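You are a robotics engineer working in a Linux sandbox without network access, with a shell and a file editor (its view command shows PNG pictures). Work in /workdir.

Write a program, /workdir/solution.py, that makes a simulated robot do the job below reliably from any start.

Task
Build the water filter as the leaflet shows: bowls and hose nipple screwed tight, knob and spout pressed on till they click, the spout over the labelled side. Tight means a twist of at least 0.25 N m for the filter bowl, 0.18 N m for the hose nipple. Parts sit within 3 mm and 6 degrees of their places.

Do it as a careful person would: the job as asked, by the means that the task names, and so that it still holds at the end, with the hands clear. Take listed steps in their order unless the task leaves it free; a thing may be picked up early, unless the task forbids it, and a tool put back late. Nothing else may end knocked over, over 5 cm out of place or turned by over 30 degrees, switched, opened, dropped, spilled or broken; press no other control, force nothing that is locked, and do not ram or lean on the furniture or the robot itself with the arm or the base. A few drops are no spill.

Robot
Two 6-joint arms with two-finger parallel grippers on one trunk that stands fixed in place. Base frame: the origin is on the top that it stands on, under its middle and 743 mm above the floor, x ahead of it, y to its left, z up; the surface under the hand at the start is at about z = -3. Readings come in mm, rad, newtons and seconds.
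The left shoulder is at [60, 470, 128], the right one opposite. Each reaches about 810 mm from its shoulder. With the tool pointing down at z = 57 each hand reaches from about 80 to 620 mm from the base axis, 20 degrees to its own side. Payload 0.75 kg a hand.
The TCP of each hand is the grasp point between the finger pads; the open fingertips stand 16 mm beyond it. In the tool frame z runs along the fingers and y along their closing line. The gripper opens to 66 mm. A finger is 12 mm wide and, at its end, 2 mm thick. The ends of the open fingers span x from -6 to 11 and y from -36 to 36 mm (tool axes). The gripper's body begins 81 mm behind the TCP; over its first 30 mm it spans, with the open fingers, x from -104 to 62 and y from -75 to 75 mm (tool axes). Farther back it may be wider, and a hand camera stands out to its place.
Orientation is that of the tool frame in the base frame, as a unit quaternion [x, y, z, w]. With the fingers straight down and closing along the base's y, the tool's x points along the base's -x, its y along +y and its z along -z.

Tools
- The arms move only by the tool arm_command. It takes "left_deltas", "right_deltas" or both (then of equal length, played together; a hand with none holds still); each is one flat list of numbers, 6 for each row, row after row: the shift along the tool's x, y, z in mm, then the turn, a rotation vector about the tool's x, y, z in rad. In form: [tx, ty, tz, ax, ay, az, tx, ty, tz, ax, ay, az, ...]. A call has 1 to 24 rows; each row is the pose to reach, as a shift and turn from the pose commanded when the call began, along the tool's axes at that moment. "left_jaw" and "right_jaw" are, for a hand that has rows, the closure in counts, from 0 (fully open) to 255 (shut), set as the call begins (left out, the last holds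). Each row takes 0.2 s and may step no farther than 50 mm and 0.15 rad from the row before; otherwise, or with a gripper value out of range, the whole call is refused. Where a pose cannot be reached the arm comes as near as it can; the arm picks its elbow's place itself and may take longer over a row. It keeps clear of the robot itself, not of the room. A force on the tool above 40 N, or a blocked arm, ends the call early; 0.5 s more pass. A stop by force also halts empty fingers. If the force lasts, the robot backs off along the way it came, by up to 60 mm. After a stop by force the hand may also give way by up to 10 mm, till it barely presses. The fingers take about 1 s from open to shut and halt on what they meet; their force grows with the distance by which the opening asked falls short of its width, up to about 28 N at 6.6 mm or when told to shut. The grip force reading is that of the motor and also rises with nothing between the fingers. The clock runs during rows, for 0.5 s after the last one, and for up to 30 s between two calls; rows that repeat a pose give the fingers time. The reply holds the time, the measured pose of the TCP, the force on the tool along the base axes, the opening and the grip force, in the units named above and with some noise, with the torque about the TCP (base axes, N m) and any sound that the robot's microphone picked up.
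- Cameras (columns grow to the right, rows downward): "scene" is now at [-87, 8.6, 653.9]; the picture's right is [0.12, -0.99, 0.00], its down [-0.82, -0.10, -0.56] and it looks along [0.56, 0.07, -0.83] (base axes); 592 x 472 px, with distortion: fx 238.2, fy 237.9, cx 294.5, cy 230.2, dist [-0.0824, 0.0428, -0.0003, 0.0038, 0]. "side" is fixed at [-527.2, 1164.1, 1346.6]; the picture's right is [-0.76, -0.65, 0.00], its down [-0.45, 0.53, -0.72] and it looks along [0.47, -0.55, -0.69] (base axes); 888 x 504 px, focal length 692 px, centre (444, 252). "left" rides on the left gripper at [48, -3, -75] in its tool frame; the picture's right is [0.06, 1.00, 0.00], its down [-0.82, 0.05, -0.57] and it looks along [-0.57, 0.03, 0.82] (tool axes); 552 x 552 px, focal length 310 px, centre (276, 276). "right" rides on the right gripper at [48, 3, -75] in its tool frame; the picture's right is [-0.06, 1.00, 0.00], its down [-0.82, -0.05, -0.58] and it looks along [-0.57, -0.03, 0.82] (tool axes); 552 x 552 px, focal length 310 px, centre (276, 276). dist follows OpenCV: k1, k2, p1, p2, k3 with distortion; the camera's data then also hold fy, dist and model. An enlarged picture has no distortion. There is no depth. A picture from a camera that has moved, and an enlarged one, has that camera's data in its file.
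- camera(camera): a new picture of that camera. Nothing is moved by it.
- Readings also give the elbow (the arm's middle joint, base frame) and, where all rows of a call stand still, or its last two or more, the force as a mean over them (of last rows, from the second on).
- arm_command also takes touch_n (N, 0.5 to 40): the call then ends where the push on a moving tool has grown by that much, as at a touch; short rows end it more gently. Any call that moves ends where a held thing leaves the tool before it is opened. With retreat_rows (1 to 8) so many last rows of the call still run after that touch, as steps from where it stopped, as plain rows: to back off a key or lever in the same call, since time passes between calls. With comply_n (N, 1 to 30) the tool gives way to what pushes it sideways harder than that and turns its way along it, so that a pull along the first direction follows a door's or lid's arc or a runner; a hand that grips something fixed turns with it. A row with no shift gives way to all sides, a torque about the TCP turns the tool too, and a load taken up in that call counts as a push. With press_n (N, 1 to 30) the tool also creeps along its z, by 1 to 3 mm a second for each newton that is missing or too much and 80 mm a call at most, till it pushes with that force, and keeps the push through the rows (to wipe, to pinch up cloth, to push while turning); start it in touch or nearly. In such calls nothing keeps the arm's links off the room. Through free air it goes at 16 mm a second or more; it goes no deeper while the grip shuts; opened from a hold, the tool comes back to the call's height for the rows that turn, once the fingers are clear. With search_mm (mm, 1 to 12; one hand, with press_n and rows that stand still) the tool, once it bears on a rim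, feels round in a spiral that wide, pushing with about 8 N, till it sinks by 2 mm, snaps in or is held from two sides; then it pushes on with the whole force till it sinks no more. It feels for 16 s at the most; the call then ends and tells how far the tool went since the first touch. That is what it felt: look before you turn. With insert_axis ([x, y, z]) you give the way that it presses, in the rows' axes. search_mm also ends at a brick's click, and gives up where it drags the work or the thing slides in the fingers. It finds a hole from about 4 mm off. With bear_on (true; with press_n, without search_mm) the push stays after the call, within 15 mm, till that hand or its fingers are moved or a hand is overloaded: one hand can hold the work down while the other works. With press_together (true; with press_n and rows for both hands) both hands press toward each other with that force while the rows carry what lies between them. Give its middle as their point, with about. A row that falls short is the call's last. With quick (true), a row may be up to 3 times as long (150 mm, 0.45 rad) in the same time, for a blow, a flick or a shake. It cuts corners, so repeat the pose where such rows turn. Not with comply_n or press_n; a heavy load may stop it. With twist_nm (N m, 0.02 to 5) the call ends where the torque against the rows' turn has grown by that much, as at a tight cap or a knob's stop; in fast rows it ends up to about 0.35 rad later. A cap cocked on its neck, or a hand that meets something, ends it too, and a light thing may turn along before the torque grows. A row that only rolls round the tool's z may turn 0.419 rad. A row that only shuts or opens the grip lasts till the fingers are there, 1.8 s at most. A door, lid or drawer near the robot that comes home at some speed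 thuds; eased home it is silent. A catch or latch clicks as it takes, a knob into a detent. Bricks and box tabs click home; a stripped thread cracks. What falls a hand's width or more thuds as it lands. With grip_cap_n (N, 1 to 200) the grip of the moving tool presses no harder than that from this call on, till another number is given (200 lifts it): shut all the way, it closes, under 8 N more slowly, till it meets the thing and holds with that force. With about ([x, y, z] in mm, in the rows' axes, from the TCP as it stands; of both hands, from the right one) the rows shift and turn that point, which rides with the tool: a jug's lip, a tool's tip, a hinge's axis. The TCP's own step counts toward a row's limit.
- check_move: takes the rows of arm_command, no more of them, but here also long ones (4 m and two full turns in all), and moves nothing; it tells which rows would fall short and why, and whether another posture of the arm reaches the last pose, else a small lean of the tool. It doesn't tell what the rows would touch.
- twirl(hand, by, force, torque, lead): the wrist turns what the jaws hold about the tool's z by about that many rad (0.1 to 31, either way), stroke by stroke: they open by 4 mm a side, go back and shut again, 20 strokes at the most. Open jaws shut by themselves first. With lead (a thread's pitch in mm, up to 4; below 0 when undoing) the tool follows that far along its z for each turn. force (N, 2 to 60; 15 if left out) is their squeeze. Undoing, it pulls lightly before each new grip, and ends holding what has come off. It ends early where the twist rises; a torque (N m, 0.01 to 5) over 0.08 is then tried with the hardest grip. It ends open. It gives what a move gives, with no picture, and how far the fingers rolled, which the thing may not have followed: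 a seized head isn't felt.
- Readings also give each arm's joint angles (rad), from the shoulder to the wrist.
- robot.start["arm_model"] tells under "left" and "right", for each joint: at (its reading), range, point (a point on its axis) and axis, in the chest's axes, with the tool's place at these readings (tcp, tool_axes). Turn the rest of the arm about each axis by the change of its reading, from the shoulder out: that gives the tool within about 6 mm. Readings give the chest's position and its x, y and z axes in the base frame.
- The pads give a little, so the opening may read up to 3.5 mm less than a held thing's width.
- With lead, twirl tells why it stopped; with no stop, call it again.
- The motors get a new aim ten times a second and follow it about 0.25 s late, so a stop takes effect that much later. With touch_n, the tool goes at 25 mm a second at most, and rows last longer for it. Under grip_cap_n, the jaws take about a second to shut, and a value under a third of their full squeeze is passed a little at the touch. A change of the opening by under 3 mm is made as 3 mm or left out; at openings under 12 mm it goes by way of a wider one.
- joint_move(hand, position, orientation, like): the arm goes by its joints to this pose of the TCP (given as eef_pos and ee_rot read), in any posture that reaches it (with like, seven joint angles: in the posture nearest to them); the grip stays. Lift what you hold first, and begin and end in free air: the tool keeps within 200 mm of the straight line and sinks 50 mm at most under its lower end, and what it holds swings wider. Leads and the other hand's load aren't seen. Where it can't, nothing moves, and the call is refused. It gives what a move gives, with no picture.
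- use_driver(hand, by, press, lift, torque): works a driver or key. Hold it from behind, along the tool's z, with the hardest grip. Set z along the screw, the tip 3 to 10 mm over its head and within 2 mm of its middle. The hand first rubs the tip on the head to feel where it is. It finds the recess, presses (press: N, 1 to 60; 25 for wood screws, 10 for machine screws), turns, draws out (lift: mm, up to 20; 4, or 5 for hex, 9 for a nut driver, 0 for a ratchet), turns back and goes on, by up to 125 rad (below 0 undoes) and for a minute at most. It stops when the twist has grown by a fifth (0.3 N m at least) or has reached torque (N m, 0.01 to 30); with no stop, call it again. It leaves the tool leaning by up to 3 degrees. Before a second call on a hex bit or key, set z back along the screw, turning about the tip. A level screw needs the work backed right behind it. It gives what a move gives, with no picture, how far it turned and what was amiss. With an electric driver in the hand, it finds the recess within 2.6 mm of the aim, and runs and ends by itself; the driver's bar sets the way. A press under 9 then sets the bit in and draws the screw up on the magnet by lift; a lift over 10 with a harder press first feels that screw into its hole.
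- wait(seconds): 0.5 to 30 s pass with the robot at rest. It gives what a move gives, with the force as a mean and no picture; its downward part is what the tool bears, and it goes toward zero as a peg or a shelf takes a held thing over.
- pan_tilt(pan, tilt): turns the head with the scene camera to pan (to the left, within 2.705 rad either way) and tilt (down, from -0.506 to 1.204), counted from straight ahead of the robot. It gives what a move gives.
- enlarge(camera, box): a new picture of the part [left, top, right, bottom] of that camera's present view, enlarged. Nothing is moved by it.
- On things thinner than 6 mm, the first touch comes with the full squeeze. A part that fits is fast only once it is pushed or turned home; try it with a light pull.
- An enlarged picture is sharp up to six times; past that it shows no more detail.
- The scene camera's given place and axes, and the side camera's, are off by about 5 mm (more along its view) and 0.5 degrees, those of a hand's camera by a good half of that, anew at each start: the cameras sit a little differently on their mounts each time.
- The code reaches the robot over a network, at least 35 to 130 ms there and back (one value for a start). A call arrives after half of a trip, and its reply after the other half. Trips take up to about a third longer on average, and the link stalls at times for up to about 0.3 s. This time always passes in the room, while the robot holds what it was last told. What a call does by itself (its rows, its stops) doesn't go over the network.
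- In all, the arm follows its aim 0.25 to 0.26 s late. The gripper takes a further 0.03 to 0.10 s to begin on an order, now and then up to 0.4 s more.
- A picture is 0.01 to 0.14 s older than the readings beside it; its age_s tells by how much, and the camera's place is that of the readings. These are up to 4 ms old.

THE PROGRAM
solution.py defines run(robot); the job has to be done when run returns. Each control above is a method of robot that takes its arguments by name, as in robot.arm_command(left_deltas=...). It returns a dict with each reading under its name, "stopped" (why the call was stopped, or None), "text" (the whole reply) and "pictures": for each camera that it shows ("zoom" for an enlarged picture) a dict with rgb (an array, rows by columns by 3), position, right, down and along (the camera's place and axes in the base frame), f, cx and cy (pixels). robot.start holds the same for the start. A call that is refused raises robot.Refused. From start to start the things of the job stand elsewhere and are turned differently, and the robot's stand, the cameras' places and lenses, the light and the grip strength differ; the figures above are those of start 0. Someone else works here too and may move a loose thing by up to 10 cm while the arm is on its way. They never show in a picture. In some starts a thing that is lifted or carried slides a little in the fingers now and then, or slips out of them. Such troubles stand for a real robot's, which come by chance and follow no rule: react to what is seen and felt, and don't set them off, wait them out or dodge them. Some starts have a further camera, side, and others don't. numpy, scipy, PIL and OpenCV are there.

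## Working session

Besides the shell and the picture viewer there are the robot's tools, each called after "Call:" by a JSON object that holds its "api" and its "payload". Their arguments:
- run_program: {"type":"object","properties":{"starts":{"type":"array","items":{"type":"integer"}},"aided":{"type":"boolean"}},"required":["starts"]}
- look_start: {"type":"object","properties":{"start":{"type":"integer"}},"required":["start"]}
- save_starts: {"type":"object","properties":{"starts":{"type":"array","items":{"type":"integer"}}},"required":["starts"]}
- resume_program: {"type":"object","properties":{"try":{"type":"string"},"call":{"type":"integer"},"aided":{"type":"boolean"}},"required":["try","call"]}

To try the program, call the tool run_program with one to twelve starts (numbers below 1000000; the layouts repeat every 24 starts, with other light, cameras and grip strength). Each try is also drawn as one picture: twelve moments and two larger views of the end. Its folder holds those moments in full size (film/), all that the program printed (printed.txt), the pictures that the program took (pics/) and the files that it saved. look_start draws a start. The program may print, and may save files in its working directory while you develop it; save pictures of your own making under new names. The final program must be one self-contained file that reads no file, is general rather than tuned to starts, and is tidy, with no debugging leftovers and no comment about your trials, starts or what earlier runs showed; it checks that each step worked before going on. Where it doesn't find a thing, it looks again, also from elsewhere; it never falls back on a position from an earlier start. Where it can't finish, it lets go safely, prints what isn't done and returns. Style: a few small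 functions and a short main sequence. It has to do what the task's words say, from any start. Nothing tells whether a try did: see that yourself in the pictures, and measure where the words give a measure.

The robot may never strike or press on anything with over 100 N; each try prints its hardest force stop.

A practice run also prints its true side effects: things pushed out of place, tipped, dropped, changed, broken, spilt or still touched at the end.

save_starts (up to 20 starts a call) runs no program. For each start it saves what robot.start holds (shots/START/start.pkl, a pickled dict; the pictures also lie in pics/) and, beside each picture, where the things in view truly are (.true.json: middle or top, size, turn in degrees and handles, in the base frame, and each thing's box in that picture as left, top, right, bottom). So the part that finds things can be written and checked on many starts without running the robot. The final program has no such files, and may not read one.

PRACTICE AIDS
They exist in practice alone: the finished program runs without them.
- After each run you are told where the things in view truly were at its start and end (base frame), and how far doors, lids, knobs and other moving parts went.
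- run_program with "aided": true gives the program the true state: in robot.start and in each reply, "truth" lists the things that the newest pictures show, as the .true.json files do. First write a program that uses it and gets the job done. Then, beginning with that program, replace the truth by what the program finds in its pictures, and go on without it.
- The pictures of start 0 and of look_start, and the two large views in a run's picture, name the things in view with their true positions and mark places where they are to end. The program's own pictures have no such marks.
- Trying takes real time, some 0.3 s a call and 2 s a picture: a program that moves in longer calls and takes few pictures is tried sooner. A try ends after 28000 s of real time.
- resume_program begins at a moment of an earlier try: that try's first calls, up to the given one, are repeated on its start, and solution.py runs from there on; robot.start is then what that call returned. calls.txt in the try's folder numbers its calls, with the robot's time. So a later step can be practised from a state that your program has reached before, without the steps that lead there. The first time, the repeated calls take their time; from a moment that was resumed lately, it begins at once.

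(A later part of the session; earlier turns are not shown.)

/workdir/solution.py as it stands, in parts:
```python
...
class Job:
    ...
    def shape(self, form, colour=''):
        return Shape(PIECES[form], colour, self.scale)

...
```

View /workdir/tmp/ends40.png

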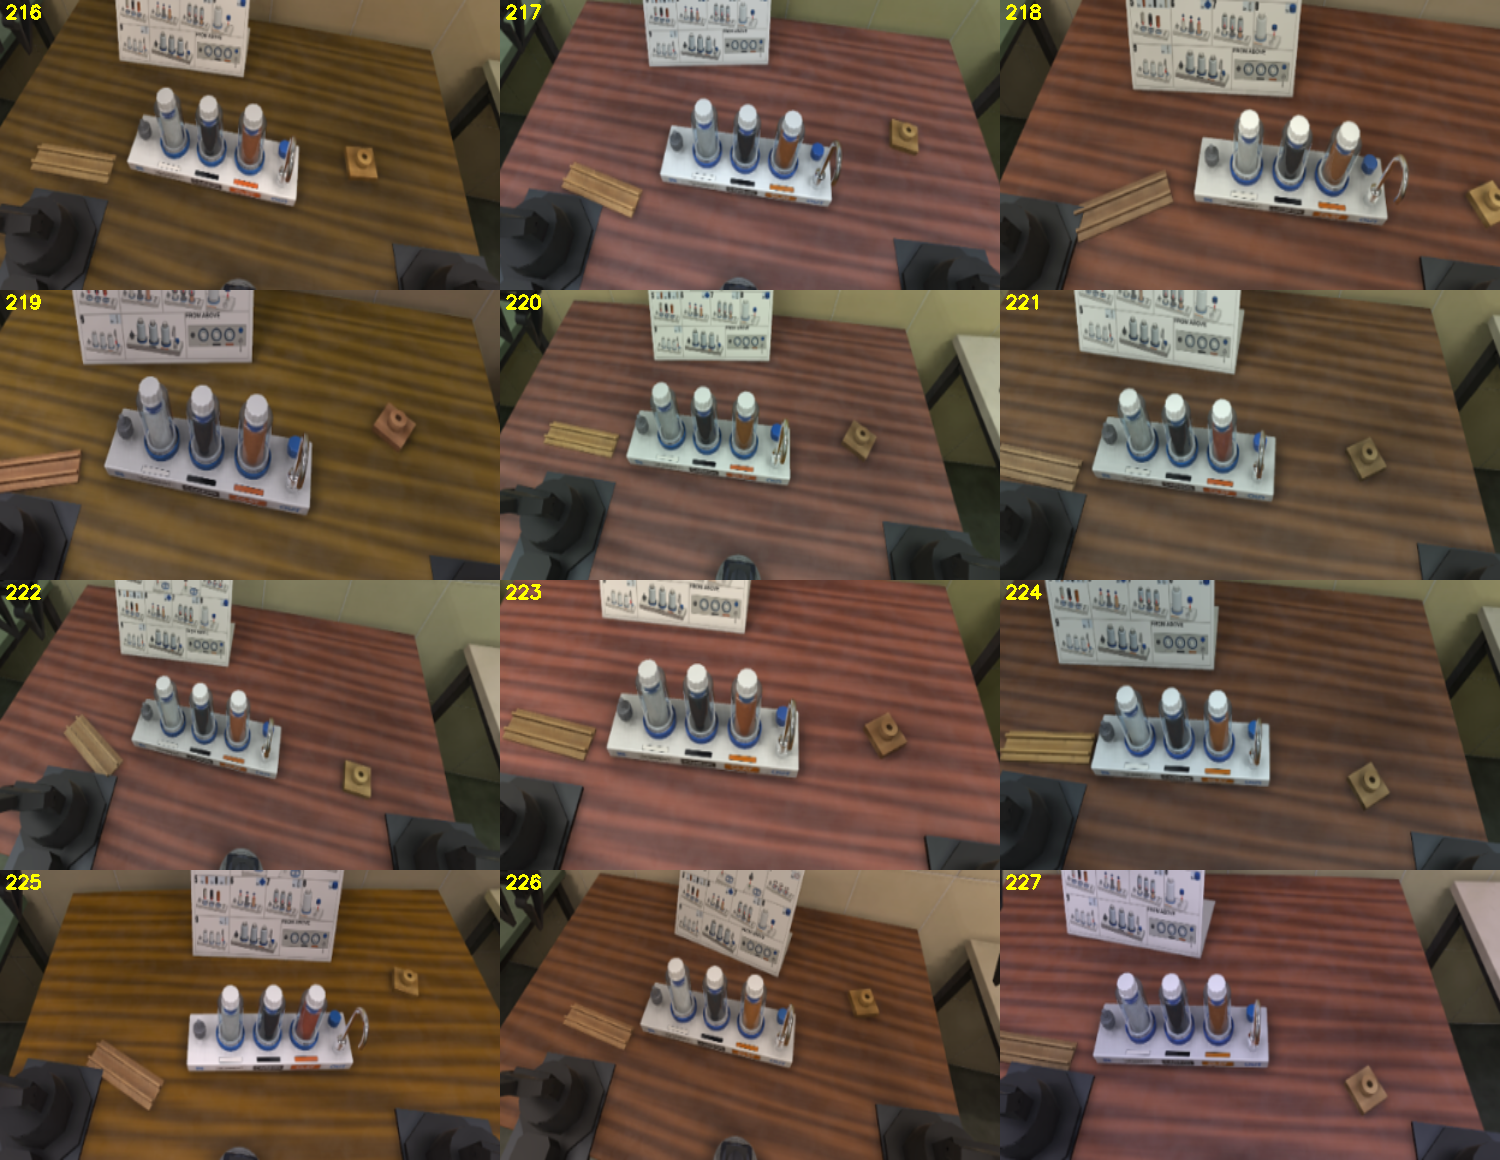

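Call:
{"api": "run_program", "payload": {"starts": [204,205,206,207,208,209,210,211,212,213,214,215]}}

```text
start 204: the program ran to its end; ended at 1324 s after 926 calls; force stops 0; side effects: none; picture: runs/041_start204/film.png
truly, at the start (base frame, mm): rubber seal middle [249.0, 540.0, 18.0], turned -84.0 degrees; sediment cartridge middle [448.0, 340.0, 47.0], turned -121.0 degrees; end plug middle [190.0, -159.0, 12.0], turned -118.0 degrees; rubber seal middle [257.0, 460.0, 18.0], turned -84.0 degrees; carbon cartridge middle [456.0, 450.0, 47.0], turned -110.0 degrees; end plug middle [169.0, -49.0, 12.0], turned -98.0 degrees; rubber seal middle [266.0, 380.0, 18.0], turned -84.0 degrees; clay cartridge middle [427.0, 245.0, 47.0], turned -59.0 degrees; end plug middle [276.0, -170.0, 12.0], turned -104.0 degrees; inlet sieve middle [373.0, 342.0, 13.0], turned -80.0 degrees; filter bowl middle [460.0, 89.0, 66.0], turned -87.0 degrees; filter bowl middle [445.0, -87.0, 66.0], turned -115.0 degrees; filter bowl middle [485.0, -203.0, 66.0], turned -78.0 degrees; hose nipple middle [343.0, 485.0, 21.0], turned -105.0 degrees; filter tap knob middle [136.0, -230.0, 10.0], turned -63.0 degrees; filter spout middle [404.0, -304.0, 97.0], turned -128.0 degrees
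truly, at the end (base frame, mm): rubber seal middle [287.0, 201.0, 36.0], turned -134.0 degrees; sediment cartridge middle [287.0, 201.0, 81.0], turned -152.0 degrees; end plug middle [284.0, 112.0, 131.0], turned -106.0 degrees; rubber seal middle [281.0, 21.0, 36.0], turned -144.0 degrees; carbon cartridge middle [284.0, 111.0, 81.0], turned -171.0 degrees; end plug middle [286.0, 201.0, 131.0], turned -70.0 degrees; rubber seal middle [284.0, 111.0, 36.0], turned -145.0 degrees; clay cartridge middle [281.0, 20.0, 81.0], turned -91.0 degrees; end plug middle [281.0, 21.0, 131.0], turned -151.0 degrees; inlet sieve middle [288.0, 275.0, 52.0], turned -98.0 degrees; filter bowl middle [286.0, 200.0, 104.0], turned -69.0 degrees; filter bowl middle [284.0, 111.0, 104.0], turned -142.0 degrees; filter bowl middle [281.0, 21.0, 104.0], turned -15.0 degrees; hose nipple middle [288.0, 274.0, 66.0], turned -15.0 degrees; filter tap knob middle [303.0, -58.0, 53.0], turned -170.0 degrees; filter spout middle [221.0, -55.0, 115.0], turned -93.0 degrees
The filter is built.

start 205: the program ran to its end; ended at 1329 s after 924 calls; force stops 0; side effects: none; picture: runs/041_start205/film.png
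truly, at the start (base frame, mm): rubber seal middle [295.0, 490.0, 11.0], turned -101.0 degrees; sediment cartridge middle [460.0, 319.0, 38.0], turned -127.0 degrees; end plug middle [90.0, -117.0, 3.0], turned -128.0 degrees; rubber seal middle [282.0, 422.0, 11.0], turned -101.0 degrees; carbon cartridge middle [481.0, 403.0, 38.0], turned -78.0 degrees; end plug middle [156.0, -100.0, 3.0], turned -110.0 degrees; rubber seal middle [269.0, 354.0, 11.0], turned -101.0 degrees; clay cartridge middle [447.0, 137.0, 38.0], turned -85.0 degrees; end plug middle [325.0, -228.0, 3.0], turned -105.0 degrees; inlet sieve middle [447.0, 252.0, 4.0], turned -95.0 degrees; filter bowl middle [396.0, -43.0, 56.0], turned -91.0 degrees; filter bowl middle [506.0, -133.0, 56.0], turned -108.0 degrees; filter bowl middle [423.0, -276.0, 56.0], turned -87.0 degrees; hose nipple middle [392.0, 433.0, 12.0], turned -109.0 degrees; filter tap knob middle [340.0, -293.0, 2.0], turned -101.0 degrees; filter spout middle [331.0, -373.0, 87.0], turned -85.0 degrees
truly, at the end (base frame, mm): rubber seal middle [296.0, 4.0, 27.0], turned 164.0 degrees; sediment cartridge middle [306.0, 180.0, 71.0], turned -160.0 degrees; end plug middle [301.0, 92.0, 120.0], turned -88.0 degrees; rubber seal middle [303.0, 92.0, 27.0], turned -151.0 degrees; carbon cartridge middle [301.0, 91.0, 71.0], turned -126.0 degrees; end plug middle [305.0, 180.0, 120.0], turned -83.0 degrees; rubber seal middle [306.0, 180.0, 27.0], turned -152.0 degrees; clay cartridge middle [296.0, 4.0, 71.0], turned -118.0 degrees; end plug middle [296.0, 4.0, 120.0], turned -169.0 degrees; inlet sieve middle [311.0, 252.0, 43.0], turned -56.0 degrees; filter bowl middle [307.0, 180.0, 93.0], turned -150.0 degrees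; filter bowl middle [302.0, 92.0, 93.0], turned -106.0 degrees; filter bowl middle [296.0, 4.0, 93.0], turned -131.0 degrees; hose nipple middle [311.0, 252.0, 56.0], turned 76.0 degrees; filter tap knob middle [315.0, -73.0, 43.0], turned -165.0 degrees; filter spout middle [235.0, -67.0, 104.0], turned -96.0 degrees
The filter is built.

start 206: the program ran to its end; ended at 1443 s after 959 calls; force stops 0; side effects: none; picture: runs/041_start206/film.png
truly, at the start (base frame, mm): rubber seal middle [196.0, 450.0, 9.0], turned -94.0 degrees; sediment cartridge middle [471.0, 229.0, 43.0], turned -89.0 degrees; end plug middle [203.0, -277.0, 4.0], turned -89.0 degrees; rubber seal middle [191.0, 376.0, 9.0], turned -94.0 degrees; carbon cartridge middle [404.0, 377.0, 43.0], turned -101.0 degrees; end plug middle [441.0, -124.0, 4.0], turned -82.0 degrees; rubber seal middle [186.0, 303.0, 9.0], turned -94.0 degrees; clay cartridge middle [405.0, 175.0, 43.0], turned -65.0 degrees; end plug middle [400.0, -299.0, 4.0], turned -73.0 degrees; inlet sieve middle [284.0, 302.0, 5.0], turned -115.0 degrees; filter bowl middle [442.0, -38.0, 64.0], turned -75.0 degrees; filter bowl middle [459.0, -197.0, 64.0], turned -97.0 degrees; filter bowl middle [528.0, -299.0, 64.0], turned -120.0 degrees; hose nipple middle [473.0, 288.0, 14.0], turned -58.0 degrees; filter tap knob middle [285.0, -379.0, 3.0], turned -75.0 degrees; filter spout middle [412.0, -407.0, 99.0], turned -95.0 degrees
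truly, at the end (base frame, mm): rubber seal middle [307.0, -101.0, 31.0], turned -16.0 degrees; sediment cartridge middle [302.0, 98.0, 81.0], turned -117.0 degrees; end plug middle [302.0, 99.0, 136.0], turned -176.0 degrees; rubber seal middle [304.0, 0.0, 31.0], turned -168.0 degrees; carbon cartridge middle [305.0, -1.0, 81.0], turned -143.0 degrees; end plug middle [308.0, -101.0, 136.0], turned 11.0 degrees; rubber seal middle [302.0, 99.0, 31.0], turned -154.0 degrees; clay cartridge middle [308.0, -101.0, 81.0], turned -62.0 degrees; end plug middle [304.0, -1.0, 136.0], turned -116.0 degrees; inlet sieve middle [301.0, 180.0, 49.0], turned -129.0 degrees; filter bowl middle [303.0, 99.0, 106.0], turned -93.0 degrees; filter bowl middle [308.0, -100.0, 106.0], turned -99.0 degrees; filter bowl middle [305.0, -1.0, 106.0], turned -93.0 degrees; hose nipple middle [301.0, 180.0, 64.0], turned 97.0 degrees; filter tap knob middle [336.0, -186.0, 50.0], turned -58.0 degrees; filter spout middle [245.0, -188.0, 119.0], turned -89.0 degrees
The filter is built.

start 207: the program ran to its end; ended at 1365 s after 909 calls; force stops 0; side effects: none; picture: runs/041_start207/film.png
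truly, at the start (base frame, mm): rubber seal middle [286.0, 507.0, 19.0], turned -98.0 degrees; sediment cartridge middle [497.0, 304.0, 51.0], turned -117.0 degrees; end plug middle [300.0, -226.0, 13.0], turned -62.0 degrees; rubber seal middle [276.0, 433.0, 19.0], turned -98.0 degrees; carbon cartridge middle [461.0, 433.0, 51.0], turned -78.0 degrees; end plug middle [169.0, -105.0, 13.0], turned -116.0 degrees; rubber seal middle [266.0, 360.0, 19.0], turned -98.0 degrees; clay cartridge middle [485.0, 224.0, 51.0], turned -76.0 degrees; end plug middle [326.0, -166.0, 13.0], turned -109.0 degrees; inlet sieve middle [399.0, 379.0, 14.0], turned -109.0 degrees; filter bowl middle [478.0, 64.0, 72.0], turned -103.0 degrees; filter bowl middle [396.0, -87.0, 72.0], turned -92.0 degrees; filter bowl middle [413.0, -247.0, 72.0], turned -100.0 degrees; hose nipple middle [365.0, 460.0, 22.0], turned -88.0 degrees; filter tap knob middle [104.0, -170.0, 11.0], turned -102.0 degrees; filter spout middle [364.0, -345.0, 106.0], turned -87.0 degrees
truly, at the end (base frame, mm): rubber seal middle [299.0, 192.0, 39.0], turned -131.0 degrees; sediment cartridge middle [299.0, 193.0, 88.0], turned -151.0 degrees; end plug middle [295.0, 95.0, 143.0], turned 100.0 degrees; rubber seal middle [294.0, 95.0, 39.0], turned -159.0 degrees; carbon cartridge middle [295.0, 96.0, 88.0], turned -125.0 degrees; end plug middle [299.0, 193.0, 142.0], turned -89.0 degrees; rubber seal middle [289.0, -4.0, 39.0], turned -145.0 degrees; clay cartridge middle [289.0, -3.0, 88.0], turned -109.0 degrees; end plug middle [289.0, -3.0, 142.0], turned -128.0 degrees; inlet sieve middle [303.0, 273.0, 57.0], turned -158.0 degrees; filter bowl middle [300.0, 193.0, 113.0], turned -64.0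 degrees; filter bowl middle [295.0, 95.0, 113.0], turned -38.0 degrees; filter bowl middle [289.0, -3.0, 113.0], turned -47.0 degrees; hose nipple middle [304.0, 273.0, 72.0], turned 18.0 degrees; filter tap knob middle [310.0, -88.0, 57.0], turned 150.0 degrees; filter spout middle [221.0, -82.0, 125.0], turned -95.0 degrees
The filter is built.

start 208: the program ran to its end; ended at 1287 s after 892 calls; force stops 0; side effects: none; picture: runs/041_start208/film.png
truly, at the start (base frame, mm): rubber seal middle [294.0, 563.0, 19.0], turned -92.0 degrees; sediment cartridge middle [441.0, 348.0, 53.0], turned -68.0 degrees; end plug middle [120.0, -109.0, 13.0], turned -58.0 degrees; rubber seal middle [292.0, 491.0, 19.0], turned -92.0 degrees; carbon cartridge middle [443.0, 476.0, 53.0], turned -96.0 degrees; end plug middle [231.0, -159.0, 13.0], turned -107.0 degrees; rubber seal middle [289.0, 419.0, 19.0], turned -92.0 degrees; clay cartridge middle [411.0, 166.0, 53.0], turned -59.0 degrees; end plug middle [287.0, -143.0, 13.0], turned -110.0 degrees; inlet sieve middle [404.0, 271.0, 14.0], turned -76.0 degrees; filter bowl middle [433.0, 11.0, 74.0], turned -97.0 degrees; filter bowl middle [413.0, -95.0, 74.0], turned -93.0 degrees; filter bowl middle [370.0, -213.0, 74.0], turned -113.0 degrees; hose nipple middle [366.0, 481.0, 23.0], turned -78.0 degrees; filter tap knob middle [168.0, -211.0, 12.0], turned -123.0 degrees; filter spout middle [239.0, -317.0, 110.0], turned -89.0 degrees
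truly, at the end (base frame, mm): rubber seal middle [287.0, 242.0, 40.0], turned -141.0 degrees; sediment cartridge middle [286.0, 242.0, 91.0], turned -102.0 degrees; end plug middle [286.0, 242.0, 147.0], turned -16.0 degrees; rubber seal middle [279.0, 143.0, 40.0], turned -139.0 degrees; carbon cartridge middle [281.0, 143.0, 91.0], turned -145.0 degrees; end plug middle [281.0, 143.0, 147.0], turned -81.0 degrees; rubber seal middle [274.0, 40.0, 40.0], turned -154.0 degrees; clay cartridge middle [275.0, 42.0, 91.0], turned -77.0 degrees; end plug middle [275.0, 42.0, 147.0], turned -39.0 degrees; inlet sieve middle [290.0, 326.0, 59.0], turned -35.0 degrees; filter bowl middle [286.0, 243.0, 117.0], turned -142.0 degrees; filter bowl middle [280.0, 142.0, 117.0], turned -99.0 degrees; filter bowl middle [275.0, 41.0, 117.0], turned -83.0 degrees; hose nipple middle [290.0, 326.0, 74.0], turned 113.0 degrees; filter tap knob middle [296.0, -47.0, 59.0], turned 129.0 degrees; filter spout middle [204.0, -42.0, 129.0], turned -94.0 degrees
The filter is built.

start 209: the program ran to its end; ended at 1338 s after 920 calls; force stops 0; side effects: none; picture: runs/041_start209/film.png
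truly, at the start (base frame, mm): rubber seal middle [257.0, 532.0, 11.0], turned -92.0 degrees; sediment cartridge middle [450.0, 310.0, 42.0], turned -121.0 degrees; end plug middle [92.0, -110.0, 6.0], turned -117.0 degrees; rubber seal middle [255.0, 455.0, 11.0], turned -92.0 degrees; carbon cartridge middle [411.0, 444.0, 42.0], turned -68.0 degrees; end plug middle [263.0, -193.0, 6.0], turned -73.0 degrees; rubber seal middle [252.0, 377.0, 11.0], turned -92.0 degrees; clay cartridge middle [441.0, 165.0, 42.0], turned -81.0 degrees; end plug middle [237.0, -128.0, 6.0], turned -87.0 degrees; inlet sieve middle [374.0, 273.0, 7.0], turned -70.0 degrees; filter bowl middle [396.0, 76.0, 61.0], turned -85.0 degrees; filter bowl middle [439.0, -18.0, 61.0], turned -69.0 degrees; filter bowl middle [476.0, -177.0, 61.0], turned -109.0 degrees; hose nipple middle [419.0, 379.0, 15.0], turned -97.0 degrees; filter tap knob middle [147.0, -201.0, 5.0], turned -109.0 degrees; filter spout middle [348.0, -337.0, 92.0], turned -123.0 degrees
truly, at the end (base frame, mm): rubber seal middle [287.0, 207.0, 30.0], turned -140.0 degrees; sediment cartridge middle [286.0, 207.0, 76.0], turned -138.0 degrees; end plug middle [286.0, 206.0, 126.0], turned -74.0 degrees; rubber seal middle [281.0, 28.0, 30.0], turned -156.0 degrees; carbon cartridge middle [285.0, 117.0, 76.0], turned -131.0 degrees; end plug middle [282.0, 27.0, 126.0], turned -15.0 degrees; rubber seal middle [284.0, 118.0, 30.0], turned -155.0 degrees; clay cartridge middle [282.0, 27.0, 76.0], turned -113.0 degrees; end plug middle [285.0, 117.0, 126.0], turned -58.0 degrees; inlet sieve middle [288.0, 281.0, 47.0], turned -102.0 degrees; filter bowl middle [287.0, 207.0, 99.0], turned 125.0 degrees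; filter bowl middle [284.0, 117.0, 99.0], turned 126.0 degrees; filter bowl middle [282.0, 27.0, 99.0], turned 101.0 degrees; hose nipple middle [288.0, 281.0, 60.0], turned 5.0 degrees; filter tap knob middle [304.0, -51.0, 47.0], turned 144.0 degrees; filter spout middle [222.0, -48.0, 110.0], turned -92.0 degrees
The filter is built.

start 210: the program ran to its end; ended at 1336 s after 940 calls; force stops 0; side effects: none; picture: runs/041_start210/film.png
truly, at the start (base frame, mm): rubber seal middle [142.0, 238.0, 11.0], turned -99.0 degrees; sediment cartridge middle [370.0, 157.0, 43.0], turned -107.0 degrees; end plug middle [163.0, -299.0, 5.0], turned -120.0 degrees; rubber seal middle [130.0, 163.0, 11.0], turned -99.0 degrees; carbon cartridge middle [375.0, 291.0, 43.0], turned -116.0 degrees; end plug middle [393.0, -315.0, 5.0], turned -80.0 degrees; rubber seal middle [119.0, 88.0, 11.0], turned -99.0 degrees; clay cartridge middle [415.0, 54.0, 43.0], turned -65.0 degrees; end plug middle [340.0, -338.0, 5.0], turned -80.0 degrees; inlet sieve middle [249.0, 180.0, 6.0], turned -80.0 degrees; filter bowl middle [396.0, -127.0, 63.0], turned -65.0 degrees; filter bowl middle [410.0, -219.0, 63.0], turned -80.0 degrees; filter bowl middle [486.0, -305.0, 63.0], turned -71.0 degrees; hose nipple middle [242.0, 261.0, 15.0], turned -72.0 degrees; filter tap knob middle [176.0, -362.0, 4.0], turned -87.0 degrees; filter spout middle [319.0, -481.0, 96.0], turned -117.0 degrees
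truly, at the end (base frame, mm): rubber seal middle [280.0, -171.0, 31.0], turned 40.0 degrees; sediment cartridge middle [273.0, 21.0, 79.0], turned -120.0 degrees; end plug middle [276.0, -74.0, 132.0], turned -118.0 degrees; rubber seal middle [276.0, -75.0, 31.0], turned 52.0 degrees; carbon cartridge middle [276.0, -74.0, 79.0], turned -128.0 degrees; end plug middle [280.0, -169.0, 132.0], turned 88.0 degrees; rubber seal middle [272.0, 22.0, 31.0], turned 174.0 degrees; clay cartridge middle [280.0, -169.0, 79.0], turned -48.0 degrees; end plug middle [273.0, 22.0, 132.0], turned -92.0 degrees; inlet sieve middle [269.0, 100.0, 49.0], turned -94.0 degrees; filter bowl middle [272.0, 21.0, 103.0], turned 167.0 degrees; filter bowl middle [280.0, -170.0, 103.0], turned 167.0 degrees; filter bowl middle [276.0, -74.0, 103.0], turned -169.0 degrees; hose nipple middle [269.0, 99.0, 63.0], turned -43.0 degrees; filter tap knob middle [308.0, -251.0, 49.0], turned -157.0 degrees; filter spout middle [221.0, -255.0, 115.0], turned -87.0 degrees
The filter is built.

start 211: the program ran to its end; ended at 1392 s after 921 calls; force stops 0; side effects: none; picture: runs/041_start211/film.png
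truly, at the start (base frame, mm): rubber seal middle [263.0, 449.0, 15.0], turned -121.0 degrees; sediment cartridge middle [423.0, 186.0, 49.0], turned -128.0 degrees; end plug middle [165.0, -144.0, 9.0], turned -105.0 degrees; rubber seal middle [223.0, 382.0, 15.0], turned -121.0 degrees; carbon cartridge middle [506.0, 315.0, 49.0], turned -107.0 degrees; end plug middle [176.0, -264.0, 9.0], turned -113.0 degrees; rubber seal middle [183.0, 316.0, 15.0], turned -121.0 degrees; clay cartridge middle [484.0, 49.0, 49.0], turned -120.0 degrees; end plug middle [251.0, -315.0, 9.0], turned -117.0 degrees; inlet sieve middle [378.0, 122.0, 11.0], turned -122.0 degrees; filter bowl middle [423.0, -62.0, 70.0], turned -116.0 degrees; filter bowl middle [426.0, -229.0, 70.0], turned -100.0 degrees; filter bowl middle [391.0, -324.0, 70.0], turned -94.0 degrees; hose nipple middle [378.0, 340.0, 19.0], turned -90.0 degrees; filter tap knob middle [117.0, -269.0, 8.0], turned -82.0 degrees; filter spout middle [321.0, -404.0, 105.0], turned -122.0 degrees
truly, at the end (base frame, mm): rubber seal middle [270.0, 98.0, 36.0], turned -152.0 degrees; sediment cartridge middle [271.0, 98.0, 87.0], turned -144.0 degrees; end plug middle [269.0, -2.0, 142.0], turned 149.0 degrees; rubber seal middle [268.0, -1.0, 36.0], turned -151.0 degrees; carbon cartridge middle [269.0, -3.0, 87.0], turned -153.0 degrees; end plug middle [271.0, 98.0, 142.0], turned 171.0 degrees; rubber seal middle [267.0, -102.0, 36.0], turned -169.0 degrees; clay cartridge middle [266.0, -102.0, 87.0], turned -151.0 degrees; end plug middle [266.0, -102.0, 142.0], turned -118.0 degrees; inlet sieve middle [273.0, 179.0, 55.0], turned 160.0 degrees; filter bowl middle [271.0, 97.0, 112.0], turned -155.0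 degrees; filter bowl middle [269.0, -2.0, 112.0], turned -108.0 degrees; filter bowl middle [267.0, -102.0, 112.0], turned -101.0 degrees; hose nipple middle [273.0, 179.0, 70.0], turned 177.0 degrees; filter tap knob middle [291.0, -189.0, 55.0], turned 172.0 degrees; filter spout middle [199.0, -187.0, 124.0], turned -92.0 degrees
The filter is built.

start 212: the program ran to its end; ended at 1255 s after 865 calls; force stops 0; side effects: none; picture: runs/041_start212/film.png
truly, at the start (base frame, mm): rubber seal middle [229.0, 539.0, 11.0], turned -95.0 degrees; sediment cartridge middle [494.0, 256.0, 40.0], turned -114.0 degrees; end plug middle [101.0, -142.0, 5.0], turned -63.0 degrees; rubber seal middle [222.0, 461.0, 11.0], turned -95.0 degrees; carbon cartridge middle [508.0, 380.0, 40.0], turned -117.0 degrees; end plug middle [286.0, -144.0, 5.0], turned -129.0 degrees; rubber seal middle [215.0, 383.0, 11.0], turned -95.0 degrees; clay cartridge middle [452.0, 159.0, 40.0], turned -70.0 degrees; end plug middle [304.0, -221.0, 5.0], turned -89.0 degrees; inlet sieve middle [453.0, 320.0, 6.0], turned -121.0 degrees; filter bowl middle [446.0, 6.0, 59.0], turned -68.0 degrees; filter bowl middle [435.0, -110.0, 59.0], turned -111.0 degrees; filter bowl middle [462.0, -201.0, 59.0], turned -86.0 degrees; hose nipple middle [386.0, 432.0, 14.0], turned -75.0 degrees; filter tap knob middle [179.0, -106.0, 4.0], turned -55.0 degrees; filter spout middle [310.0, -375.0, 89.0], turned -71.0 degrees
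truly, at the end (base frame, mm): rubber seal middle [301.0, 186.0, 29.0], turned -136.0 degrees; sediment cartridge middle [300.0, 187.0, 73.0], turned -126.0 degrees; end plug middle [300.0, 187.0, 122.0], turned -16.0 degrees; rubber seal middle [304.0, 10.0, 29.0], turned -78.0 degrees; carbon cartridge middle [302.0, 99.0, 73.0], turned -160.0 degrees; end plug middle [302.0, 99.0, 122.0], turned -111.0 degrees; rubber seal middle [301.0, 99.0, 29.0], turned -154.0 degrees; clay cartridge middle [304.0, 11.0, 73.0], turned -102.0 degrees; end plug middle [304.0, 11.0, 122.0], turned -116.0 degrees; inlet sieve middle [299.0, 260.0, 45.0], turned -120.0 degrees; filter bowl middle [300.0, 187.0, 96.0], turned 10.0 degrees; filter bowl middle [302.0, 99.0, 96.0], turned 12.0 degrees; filter bowl middle [304.0, 12.0, 96.0], turned 6.0 degrees; hose nipple middle [299.0, 260.0, 58.0], turned 166.0 degrees; filter tap knob middle [328.0, -64.0, 46.0], turned -156.0 degrees; filter spout middle [248.0, -65.0, 107.0], turned -90.0 degrees
The filter is built.

start 213: the program ran to its end; ended at 1374 s after 965 calls; force stops 0; side effects: none; picture: runs/041_start213/film.png
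truly, at the start (base frame, mm): rubber seal middle [248.0, 543.0, 13.0], turned -86.0 degrees; sediment cartridge middle [417.0, 328.0, 44.0], turned -96.0 degrees; end plug middle [205.0, -116.0, 7.0], turned -127.0 degrees; rubber seal middle [253.0, 465.0, 13.0], turned -86.0 degrees; carbon cartridge middle [497.0, 439.0, 44.0], turned -63.0 degrees; end plug middle [154.0, -7.0, 7.0], turned -124.0 degrees; rubber seal middle [258.0, 387.0, 13.0], turned -86.0 degrees; clay cartridge middle [424.0, 253.0, 44.0], turned -118.0 degrees; end plug middle [334.0, -192.0, 7.0], turned -64.0 degrees; inlet sieve middle [333.0, 401.0, 8.0], turned -99.0 degrees; filter bowl middle [437.0, -21.0, 63.0], turned -100.0 degrees; filter bowl middle [402.0, -118.0, 63.0], turned -90.0 degrees; filter bowl middle [427.0, -235.0, 63.0], turned -101.0 degrees; hose nipple middle [385.0, 427.0, 16.0], turned -102.0 degrees; filter tap knob middle [258.0, -219.0, 6.0], turned -89.0 degrees; filter spout middle [225.0, -298.0, 95.0], turned -85.0 degrees
truly, at the end (base frame, mm): rubber seal middle [292.0, 220.0, 32.0], turned -135.0 degrees; sediment cartridge middle [291.0, 218.0, 79.0], turned -120.0 degrees; end plug middle [286.0, 126.0, 130.0], turned -103.0 degrees; rubber seal middle [286.0, 127.0, 32.0], turned -147.0 degrees; carbon cartridge middle [286.0, 126.0, 79.0], turned -111.0 degrees; end plug middle [291.0, 218.0, 130.0], turned -82.0 degrees; rubber seal middle [281.0, 33.0, 32.0], turned -148.0 degrees; clay cartridge middle [281.0, 33.0, 79.0], turned -151.0 degrees; end plug middle [281.0, 34.0, 130.0], turned -6.0 degrees; inlet sieve middle [295.0, 294.0, 49.0], turned -119.0 degrees; filter bowl middle [291.0, 219.0, 102.0], turned -30.0 degrees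; filter bowl middle [286.0, 126.0, 102.0], turned -59.0 degrees; filter bowl middle [282.0, 34.0, 102.0], turned -10.0 degrees; hose nipple middle [295.0, 294.0, 63.0], turned 140.0 degrees; filter tap knob middle [302.0, -47.0, 50.0], turned 178.0 degrees; filter spout middle [217.0, -42.0, 114.0], turned -95.0 degrees
Setback: the left arm was stopped: stopped in row 6 (left hand): the held thing left the tool; the commanded pose is now the measured one.
The filter is built.

start 214: the program ran to its end; ended at 1331 s after 928 calls; force stops 0; side effects: none; picture: runs/041_start214/film.png
truly, at the start (base frame, mm): rubber seal middle [266.0, 502.0, 17.0], turned -104.0 degrees; sediment cartridge middle [479.0, 335.0, 50.0], turned -81.0 degrees; end plug middle [189.0, -94.0, 11.0], turned -74.0 degrees; rubber seal middle [246.0, 427.0, 17.0], turned -104.0 degrees; carbon cartridge middle [360.0, 466.0, 50.0], turned -133.0 degrees; end plug middle [226.0, -190.0, 11.0], turned -110.0 degrees; rubber seal middle [227.0, 351.0, 17.0], turned -104.0 degrees; clay cartridge middle [413.0, 244.0, 50.0], turned -98.0 degrees; end plug middle [382.0, -229.0, 11.0], turned -91.0 degrees; inlet sieve middle [381.0, 326.0, 12.0], turned -106.0 degrees; filter bowl middle [469.0, -60.0, 70.0], turned -102.0 degrees; filter bowl middle [425.0, -158.0, 70.0], turned -97.0 degrees; filter bowl middle [509.0, -249.0, 70.0], turned -85.0 degrees; hose nipple middle [485.0, 402.0, 21.0], turned -85.0 degrees; filter tap knob middle [304.0, -281.0, 9.0], turned -114.0 degrees; filter spout middle [286.0, -353.0, 104.0], turned -98.0 degrees
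truly, at the end (base frame, mm): rubber seal middle [299.0, -23.0, 37.0], turned -139.0 degrees; sediment cartridge middle [310.0, 173.0, 87.0], turned -116.0 degrees; end plug middle [310.0, 173.0, 141.0], turned -94.0 degrees; rubber seal middle [304.0, 75.0, 37.0], turned -153.0 degrees; carbon cartridge middle [304.0, 76.0, 87.0], turned 178.0 degrees; end plug middle [304.0, 76.0, 141.0], turned 157.0 degrees; rubber seal middle [310.0, 175.0, 37.0], turned -138.0 degrees; clay cartridge middle [298.0, -22.0, 87.0], turned -132.0 degrees; end plug middle [297.0, -22.0, 141.0], turned -50.0 degrees; inlet sieve middle [317.0, 254.0, 55.0], turned -111.0 degrees; filter bowl middle [311.0, 174.0, 112.0], turned -117.0 degrees; filter bowl middle [304.0, 76.0, 112.0], turned -158.0 degrees; filter bowl middle [298.0, -22.0, 112.0], turned -56.0 degrees; hose nipple middle [316.0, 254.0, 70.0], turned 76.0 degrees; filter tap knob middle [318.0, -108.0, 56.0], turned -180.0 degrees; filter spout middle [229.0, -102.0, 124.0], turned -94.0 degrees
The filter is built.

start 215: the program ran to its end; ended at 1359 s after 946 calls; force stops 0; side effects: none; picture: runs/041_start215/film.png
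truly, at the start (base frame, mm): rubber seal middle [270.0, 522.0, 16.0], turned -105.0 degrees; sediment cartridge middle [441.0, 322.0, 47.0], turned -89.0 degrees; end plug middle [120.0, -91.0, 9.0], turned -66.0 degrees; rubber seal middle [249.0, 446.0, 16.0], turned -105.0 degrees; carbon cartridge middle [373.0, 440.0, 47.0], turned -96.0 degrees; end plug middle [220.0, -196.0, 9.0], turned -89.0 degrees; rubber seal middle [229.0, 369.0, 16.0], turned -105.0 degrees; clay cartridge middle [436.0, 156.0, 47.0], turned -88.0 degrees; end plug middle [374.0, -214.0, 9.0], turned -95.0 degrees; inlet sieve middle [441.0, 263.0, 10.0], turned -121.0 degrees; filter bowl middle [413.0, -79.0, 66.0], turned -86.0 degrees; filter bowl middle [504.0, -140.0, 66.0], turned -111.0 degrees; filter bowl middle [471.0, -261.0, 66.0], turned -120.0 degrees; hose nipple middle [352.0, 385.0, 19.0], turned -72.0 degrees; filter tap knob middle [168.0, -214.0, 8.0], turned -103.0 degrees; filter spout middle [272.0, -353.0, 99.0], turned -87.0 degrees
truly, at the end (base frame, mm): rubber seal middle [318.0, 157.0, 35.0], turned -140.0 degrees; sediment cartridge middle [318.0, 157.0, 82.0], turned -109.0 degrees; end plug middle [318.0, 157.0, 134.0], turned -26.0 degrees; rubber seal middle [309.0, 64.0, 35.0], turned -153.0 degrees; carbon cartridge middle [310.0, 63.0, 82.0], turned -146.0 degrees; end plug middle [310.0, 64.0, 134.0], turned 26.0 degrees; rubber seal middle [302.0, -31.0, 35.0], turned -156.0 degrees; clay cartridge middle [301.0, -31.0, 82.0], turned -109.0 degrees; end plug middle [301.0, -31.0, 134.0], turned -70.0 degrees; inlet sieve middle [324.0, 234.0, 52.0], turned 113.0 degrees; filter bowl middle [318.0, 157.0, 106.0], turned -16.0 degrees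; filter bowl middle [309.0, 63.0, 106.0], turned -11.0 degrees; filter bowl middle [301.0, -31.0, 106.0], turned -51.0 degrees; hose nipple middle [324.0, 234.0, 66.0], turned -70.0 degrees; filter tap knob middle [319.0, -114.0, 53.0], turned 147.0 degrees; filter spout middle [232.0, -106.0, 118.0], turned -96.0 degrees
The filter is built.
```

```bash
cd /workdir; cmp solution.py runs/041_start204/solution.py && echo same; python - <<'E'
import glob, cv2, numpy as np
# start: nipple xy, clay bowl xy, spout turn, z of seal, cartridge, plug, sieve, bowl, nipple, knob, spout
R={204:(288,274,281,21,-93,36,81,131,52,104,66,53,115),205:(311,252,296,4,-96,27,71,120,43,93,56,43,104),
206:(301,180,308,-100,-89,31,81,136,49,106,64,50,119),207:(304,273,289,-3,-95,39,88,143,57,113,72,57,125),
208:(290,326,275,41,-94,40,91,147,59,117,74,59,129),209:(288,281,282,27,-92,30,76,126,47,99,60,47,110),
210:(269,99,280,-170,-87,31,79,132,49,103,63,49,115),211:(273,179,267,-102,-92,36,87,142,55,112,70,55,124),
212:(299,260,304,12,-90,29,73,122,45,96,58,46,107),213:(295,294,282,34,-95,32,79,130,49,102,63,50,114),
214:(316,254,298,-22,-94,37,87,141,55,112,70,56,124),215:(324,234,301,-31,-96,35,82,134,52,106,66,53,118),
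216:(311,287,292,3,-95,38,89,145,56,114,71,57,127),217:(289,187,283,-86,-92,37,86,140,55,111,70,56,123),
218:(274,90,276,-172,-90,29,76,128,46,100,60,47,111),219:(292,283,278,5,-95,38,88,143,57,113,71,57,125),
220:(285,302,286,15,-91,39,90,147,58,116,73,58,129),221:(265,322,266,63,-92,33,79,130,50,103,64,51,114),
222:(309,301,286,37,-96,31,79,131,49,103,63,49,114),223:(298,290,303,22,-90,30,78,130,47,102,61,48,113),
224:(251,323,268,67,-88,33,79,129,50,102,63,50,113),225:(256,122,287,-137,-84,31,78,129,48,101,62,49,113),
226:(325,270,300,-12,-96,34,84,140,52,110,67,53,122),227:(258,341,284,82,-86,31,77,128,47,100,61,48,112)}
A=np.array(list(R.values()),float); d=A[:,:2]-A[:,2:4]; s=np.hypot(*d.T)/285.1
print('spout yaw error',np.round(A[:,4]+90+np.degrees(np.arctan2(d[:,0],d[:,1])),1))
want=np.array([-.7+53.1,94.8+13.2,5.1+14.2,3.3+74.35,12.3+23.6,9.2+11.35,2.5+89])-(-.45+2.15)
E=A[:,6:]-A[:,5:6]-s[:,None]*want
for n,e in zip('cartridge plug sieve bowl nipple knob spout'.split(),E.T): print(n,'height off by %.1f..%.1f mm'%(e.min(),e.max()))
ims=[]
for d in sorted(glob.glob('/workdir/runs/041_start*')):
    im=cv2.imread(sorted(glob.glob(d+'/film/*.png'))[-1]); h,w=im.shape[:2]
    c=cv2.resize(im[int(h*.25):int(h*.72), int(w*.2):int(w*.85)],(500,290)); cv2.putText(c,d[-3:],(5,18),0,.6,(0,255,255),2); ims.append(c)
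cv2.imwrite('/workdir/tmp/ends41.png',np.vstack([np.hstack(ims[i:i+3]) for i in range(0,12,3)]))
E
cat runs/04[01]_*/printed.txt | sort | uniq -c; python dev/lint.py
```

```text
same
spout yaw error [-1.4 -2.5 -0.4 -1.9 -1.  -0.6  0.7 -0.8 -1.2 -2.1 -0.3 -1.  -1.2 -0.7
 -0.4 -2.1 -1.2 -2.2 -1.  -1.1 -1.8 -0.8 -0.9 -1.7]
cartridge height off by -0.3..1.0 mm
plug height off by -0.2..1.3 mm
sieve height off by -0.1..1.8 mm
bowl height off by -0.3..1.4 mm
nipple height off by -1.2..0.3 mm
knob height off by -0.4..0.9 mm
spout height off by -1.4..0.0 mm
      1 Setback: the knob is not where it was.
      2 Setback: the left arm was stopped: stopped in row 5 (left hand): the held thing left the tool; the commanded pose is now the measured one.
      2 Setback: the left arm was stopped: stopped in row 6 (left hand): the held thing left the tool; the commanded pose is now the measured one.
      1 Setback: the plug is not where it was.
     24 The filter is built.
unused {'_'}
unused methods []
1957 lines; longer than 120: []
```

View /workdir/tmp/ends41.png

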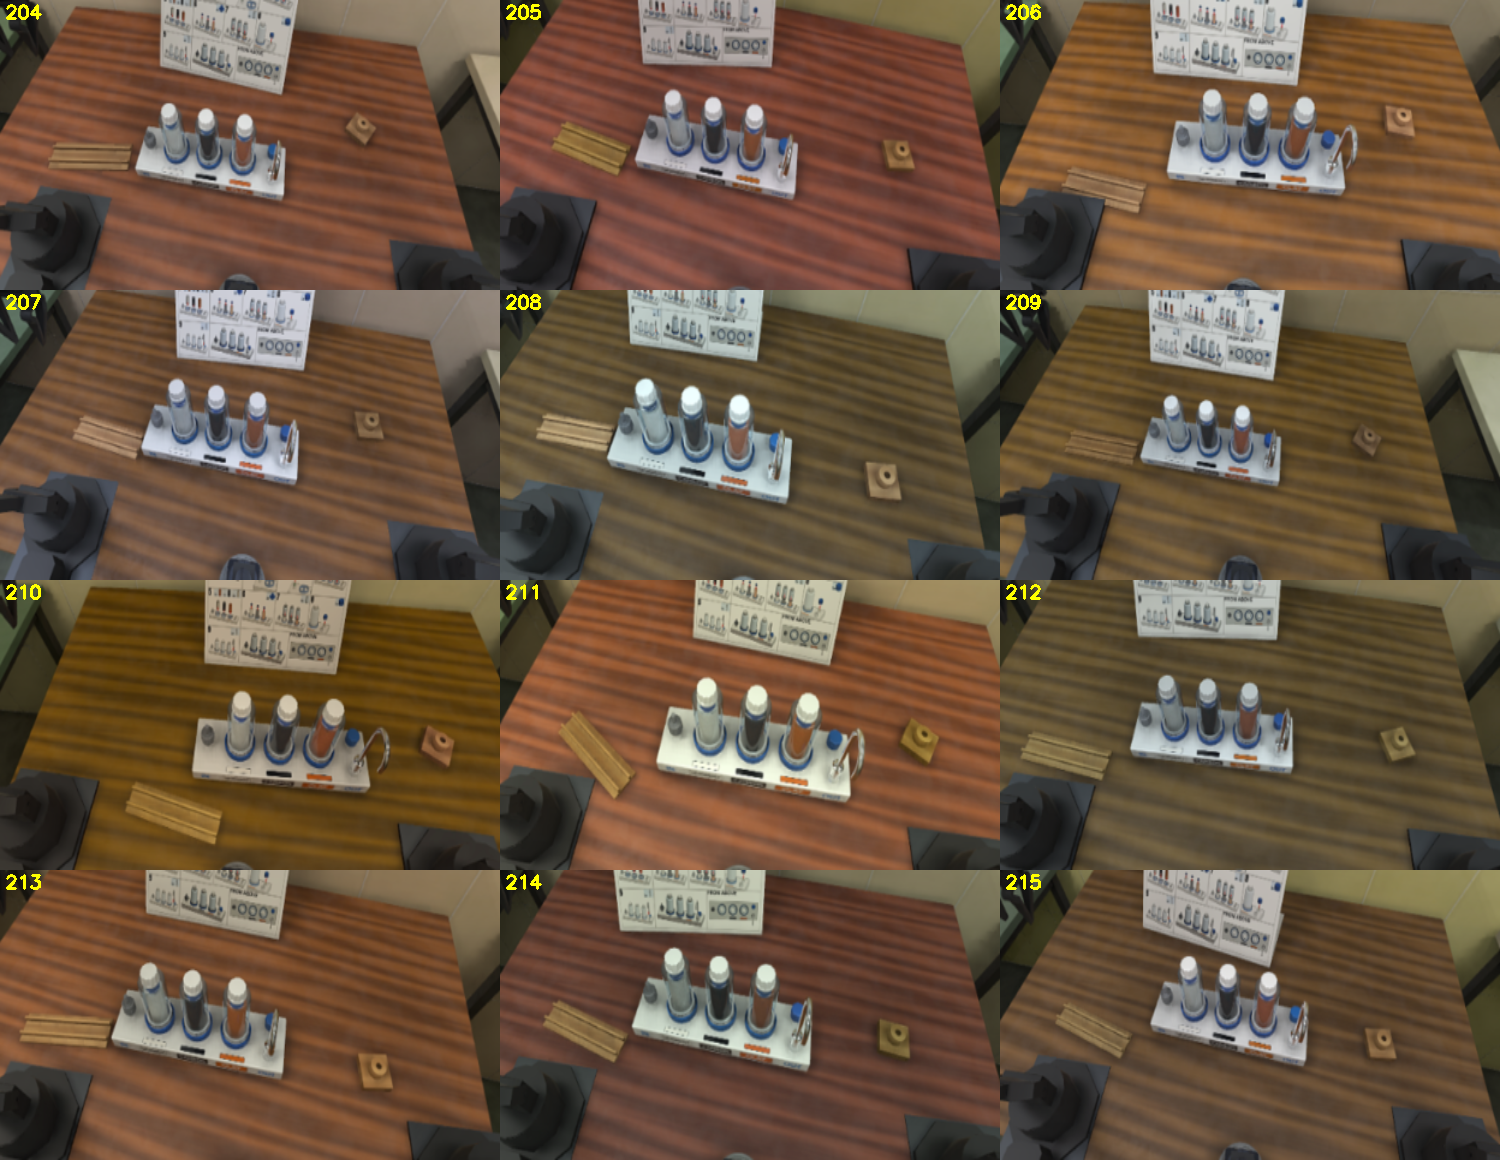

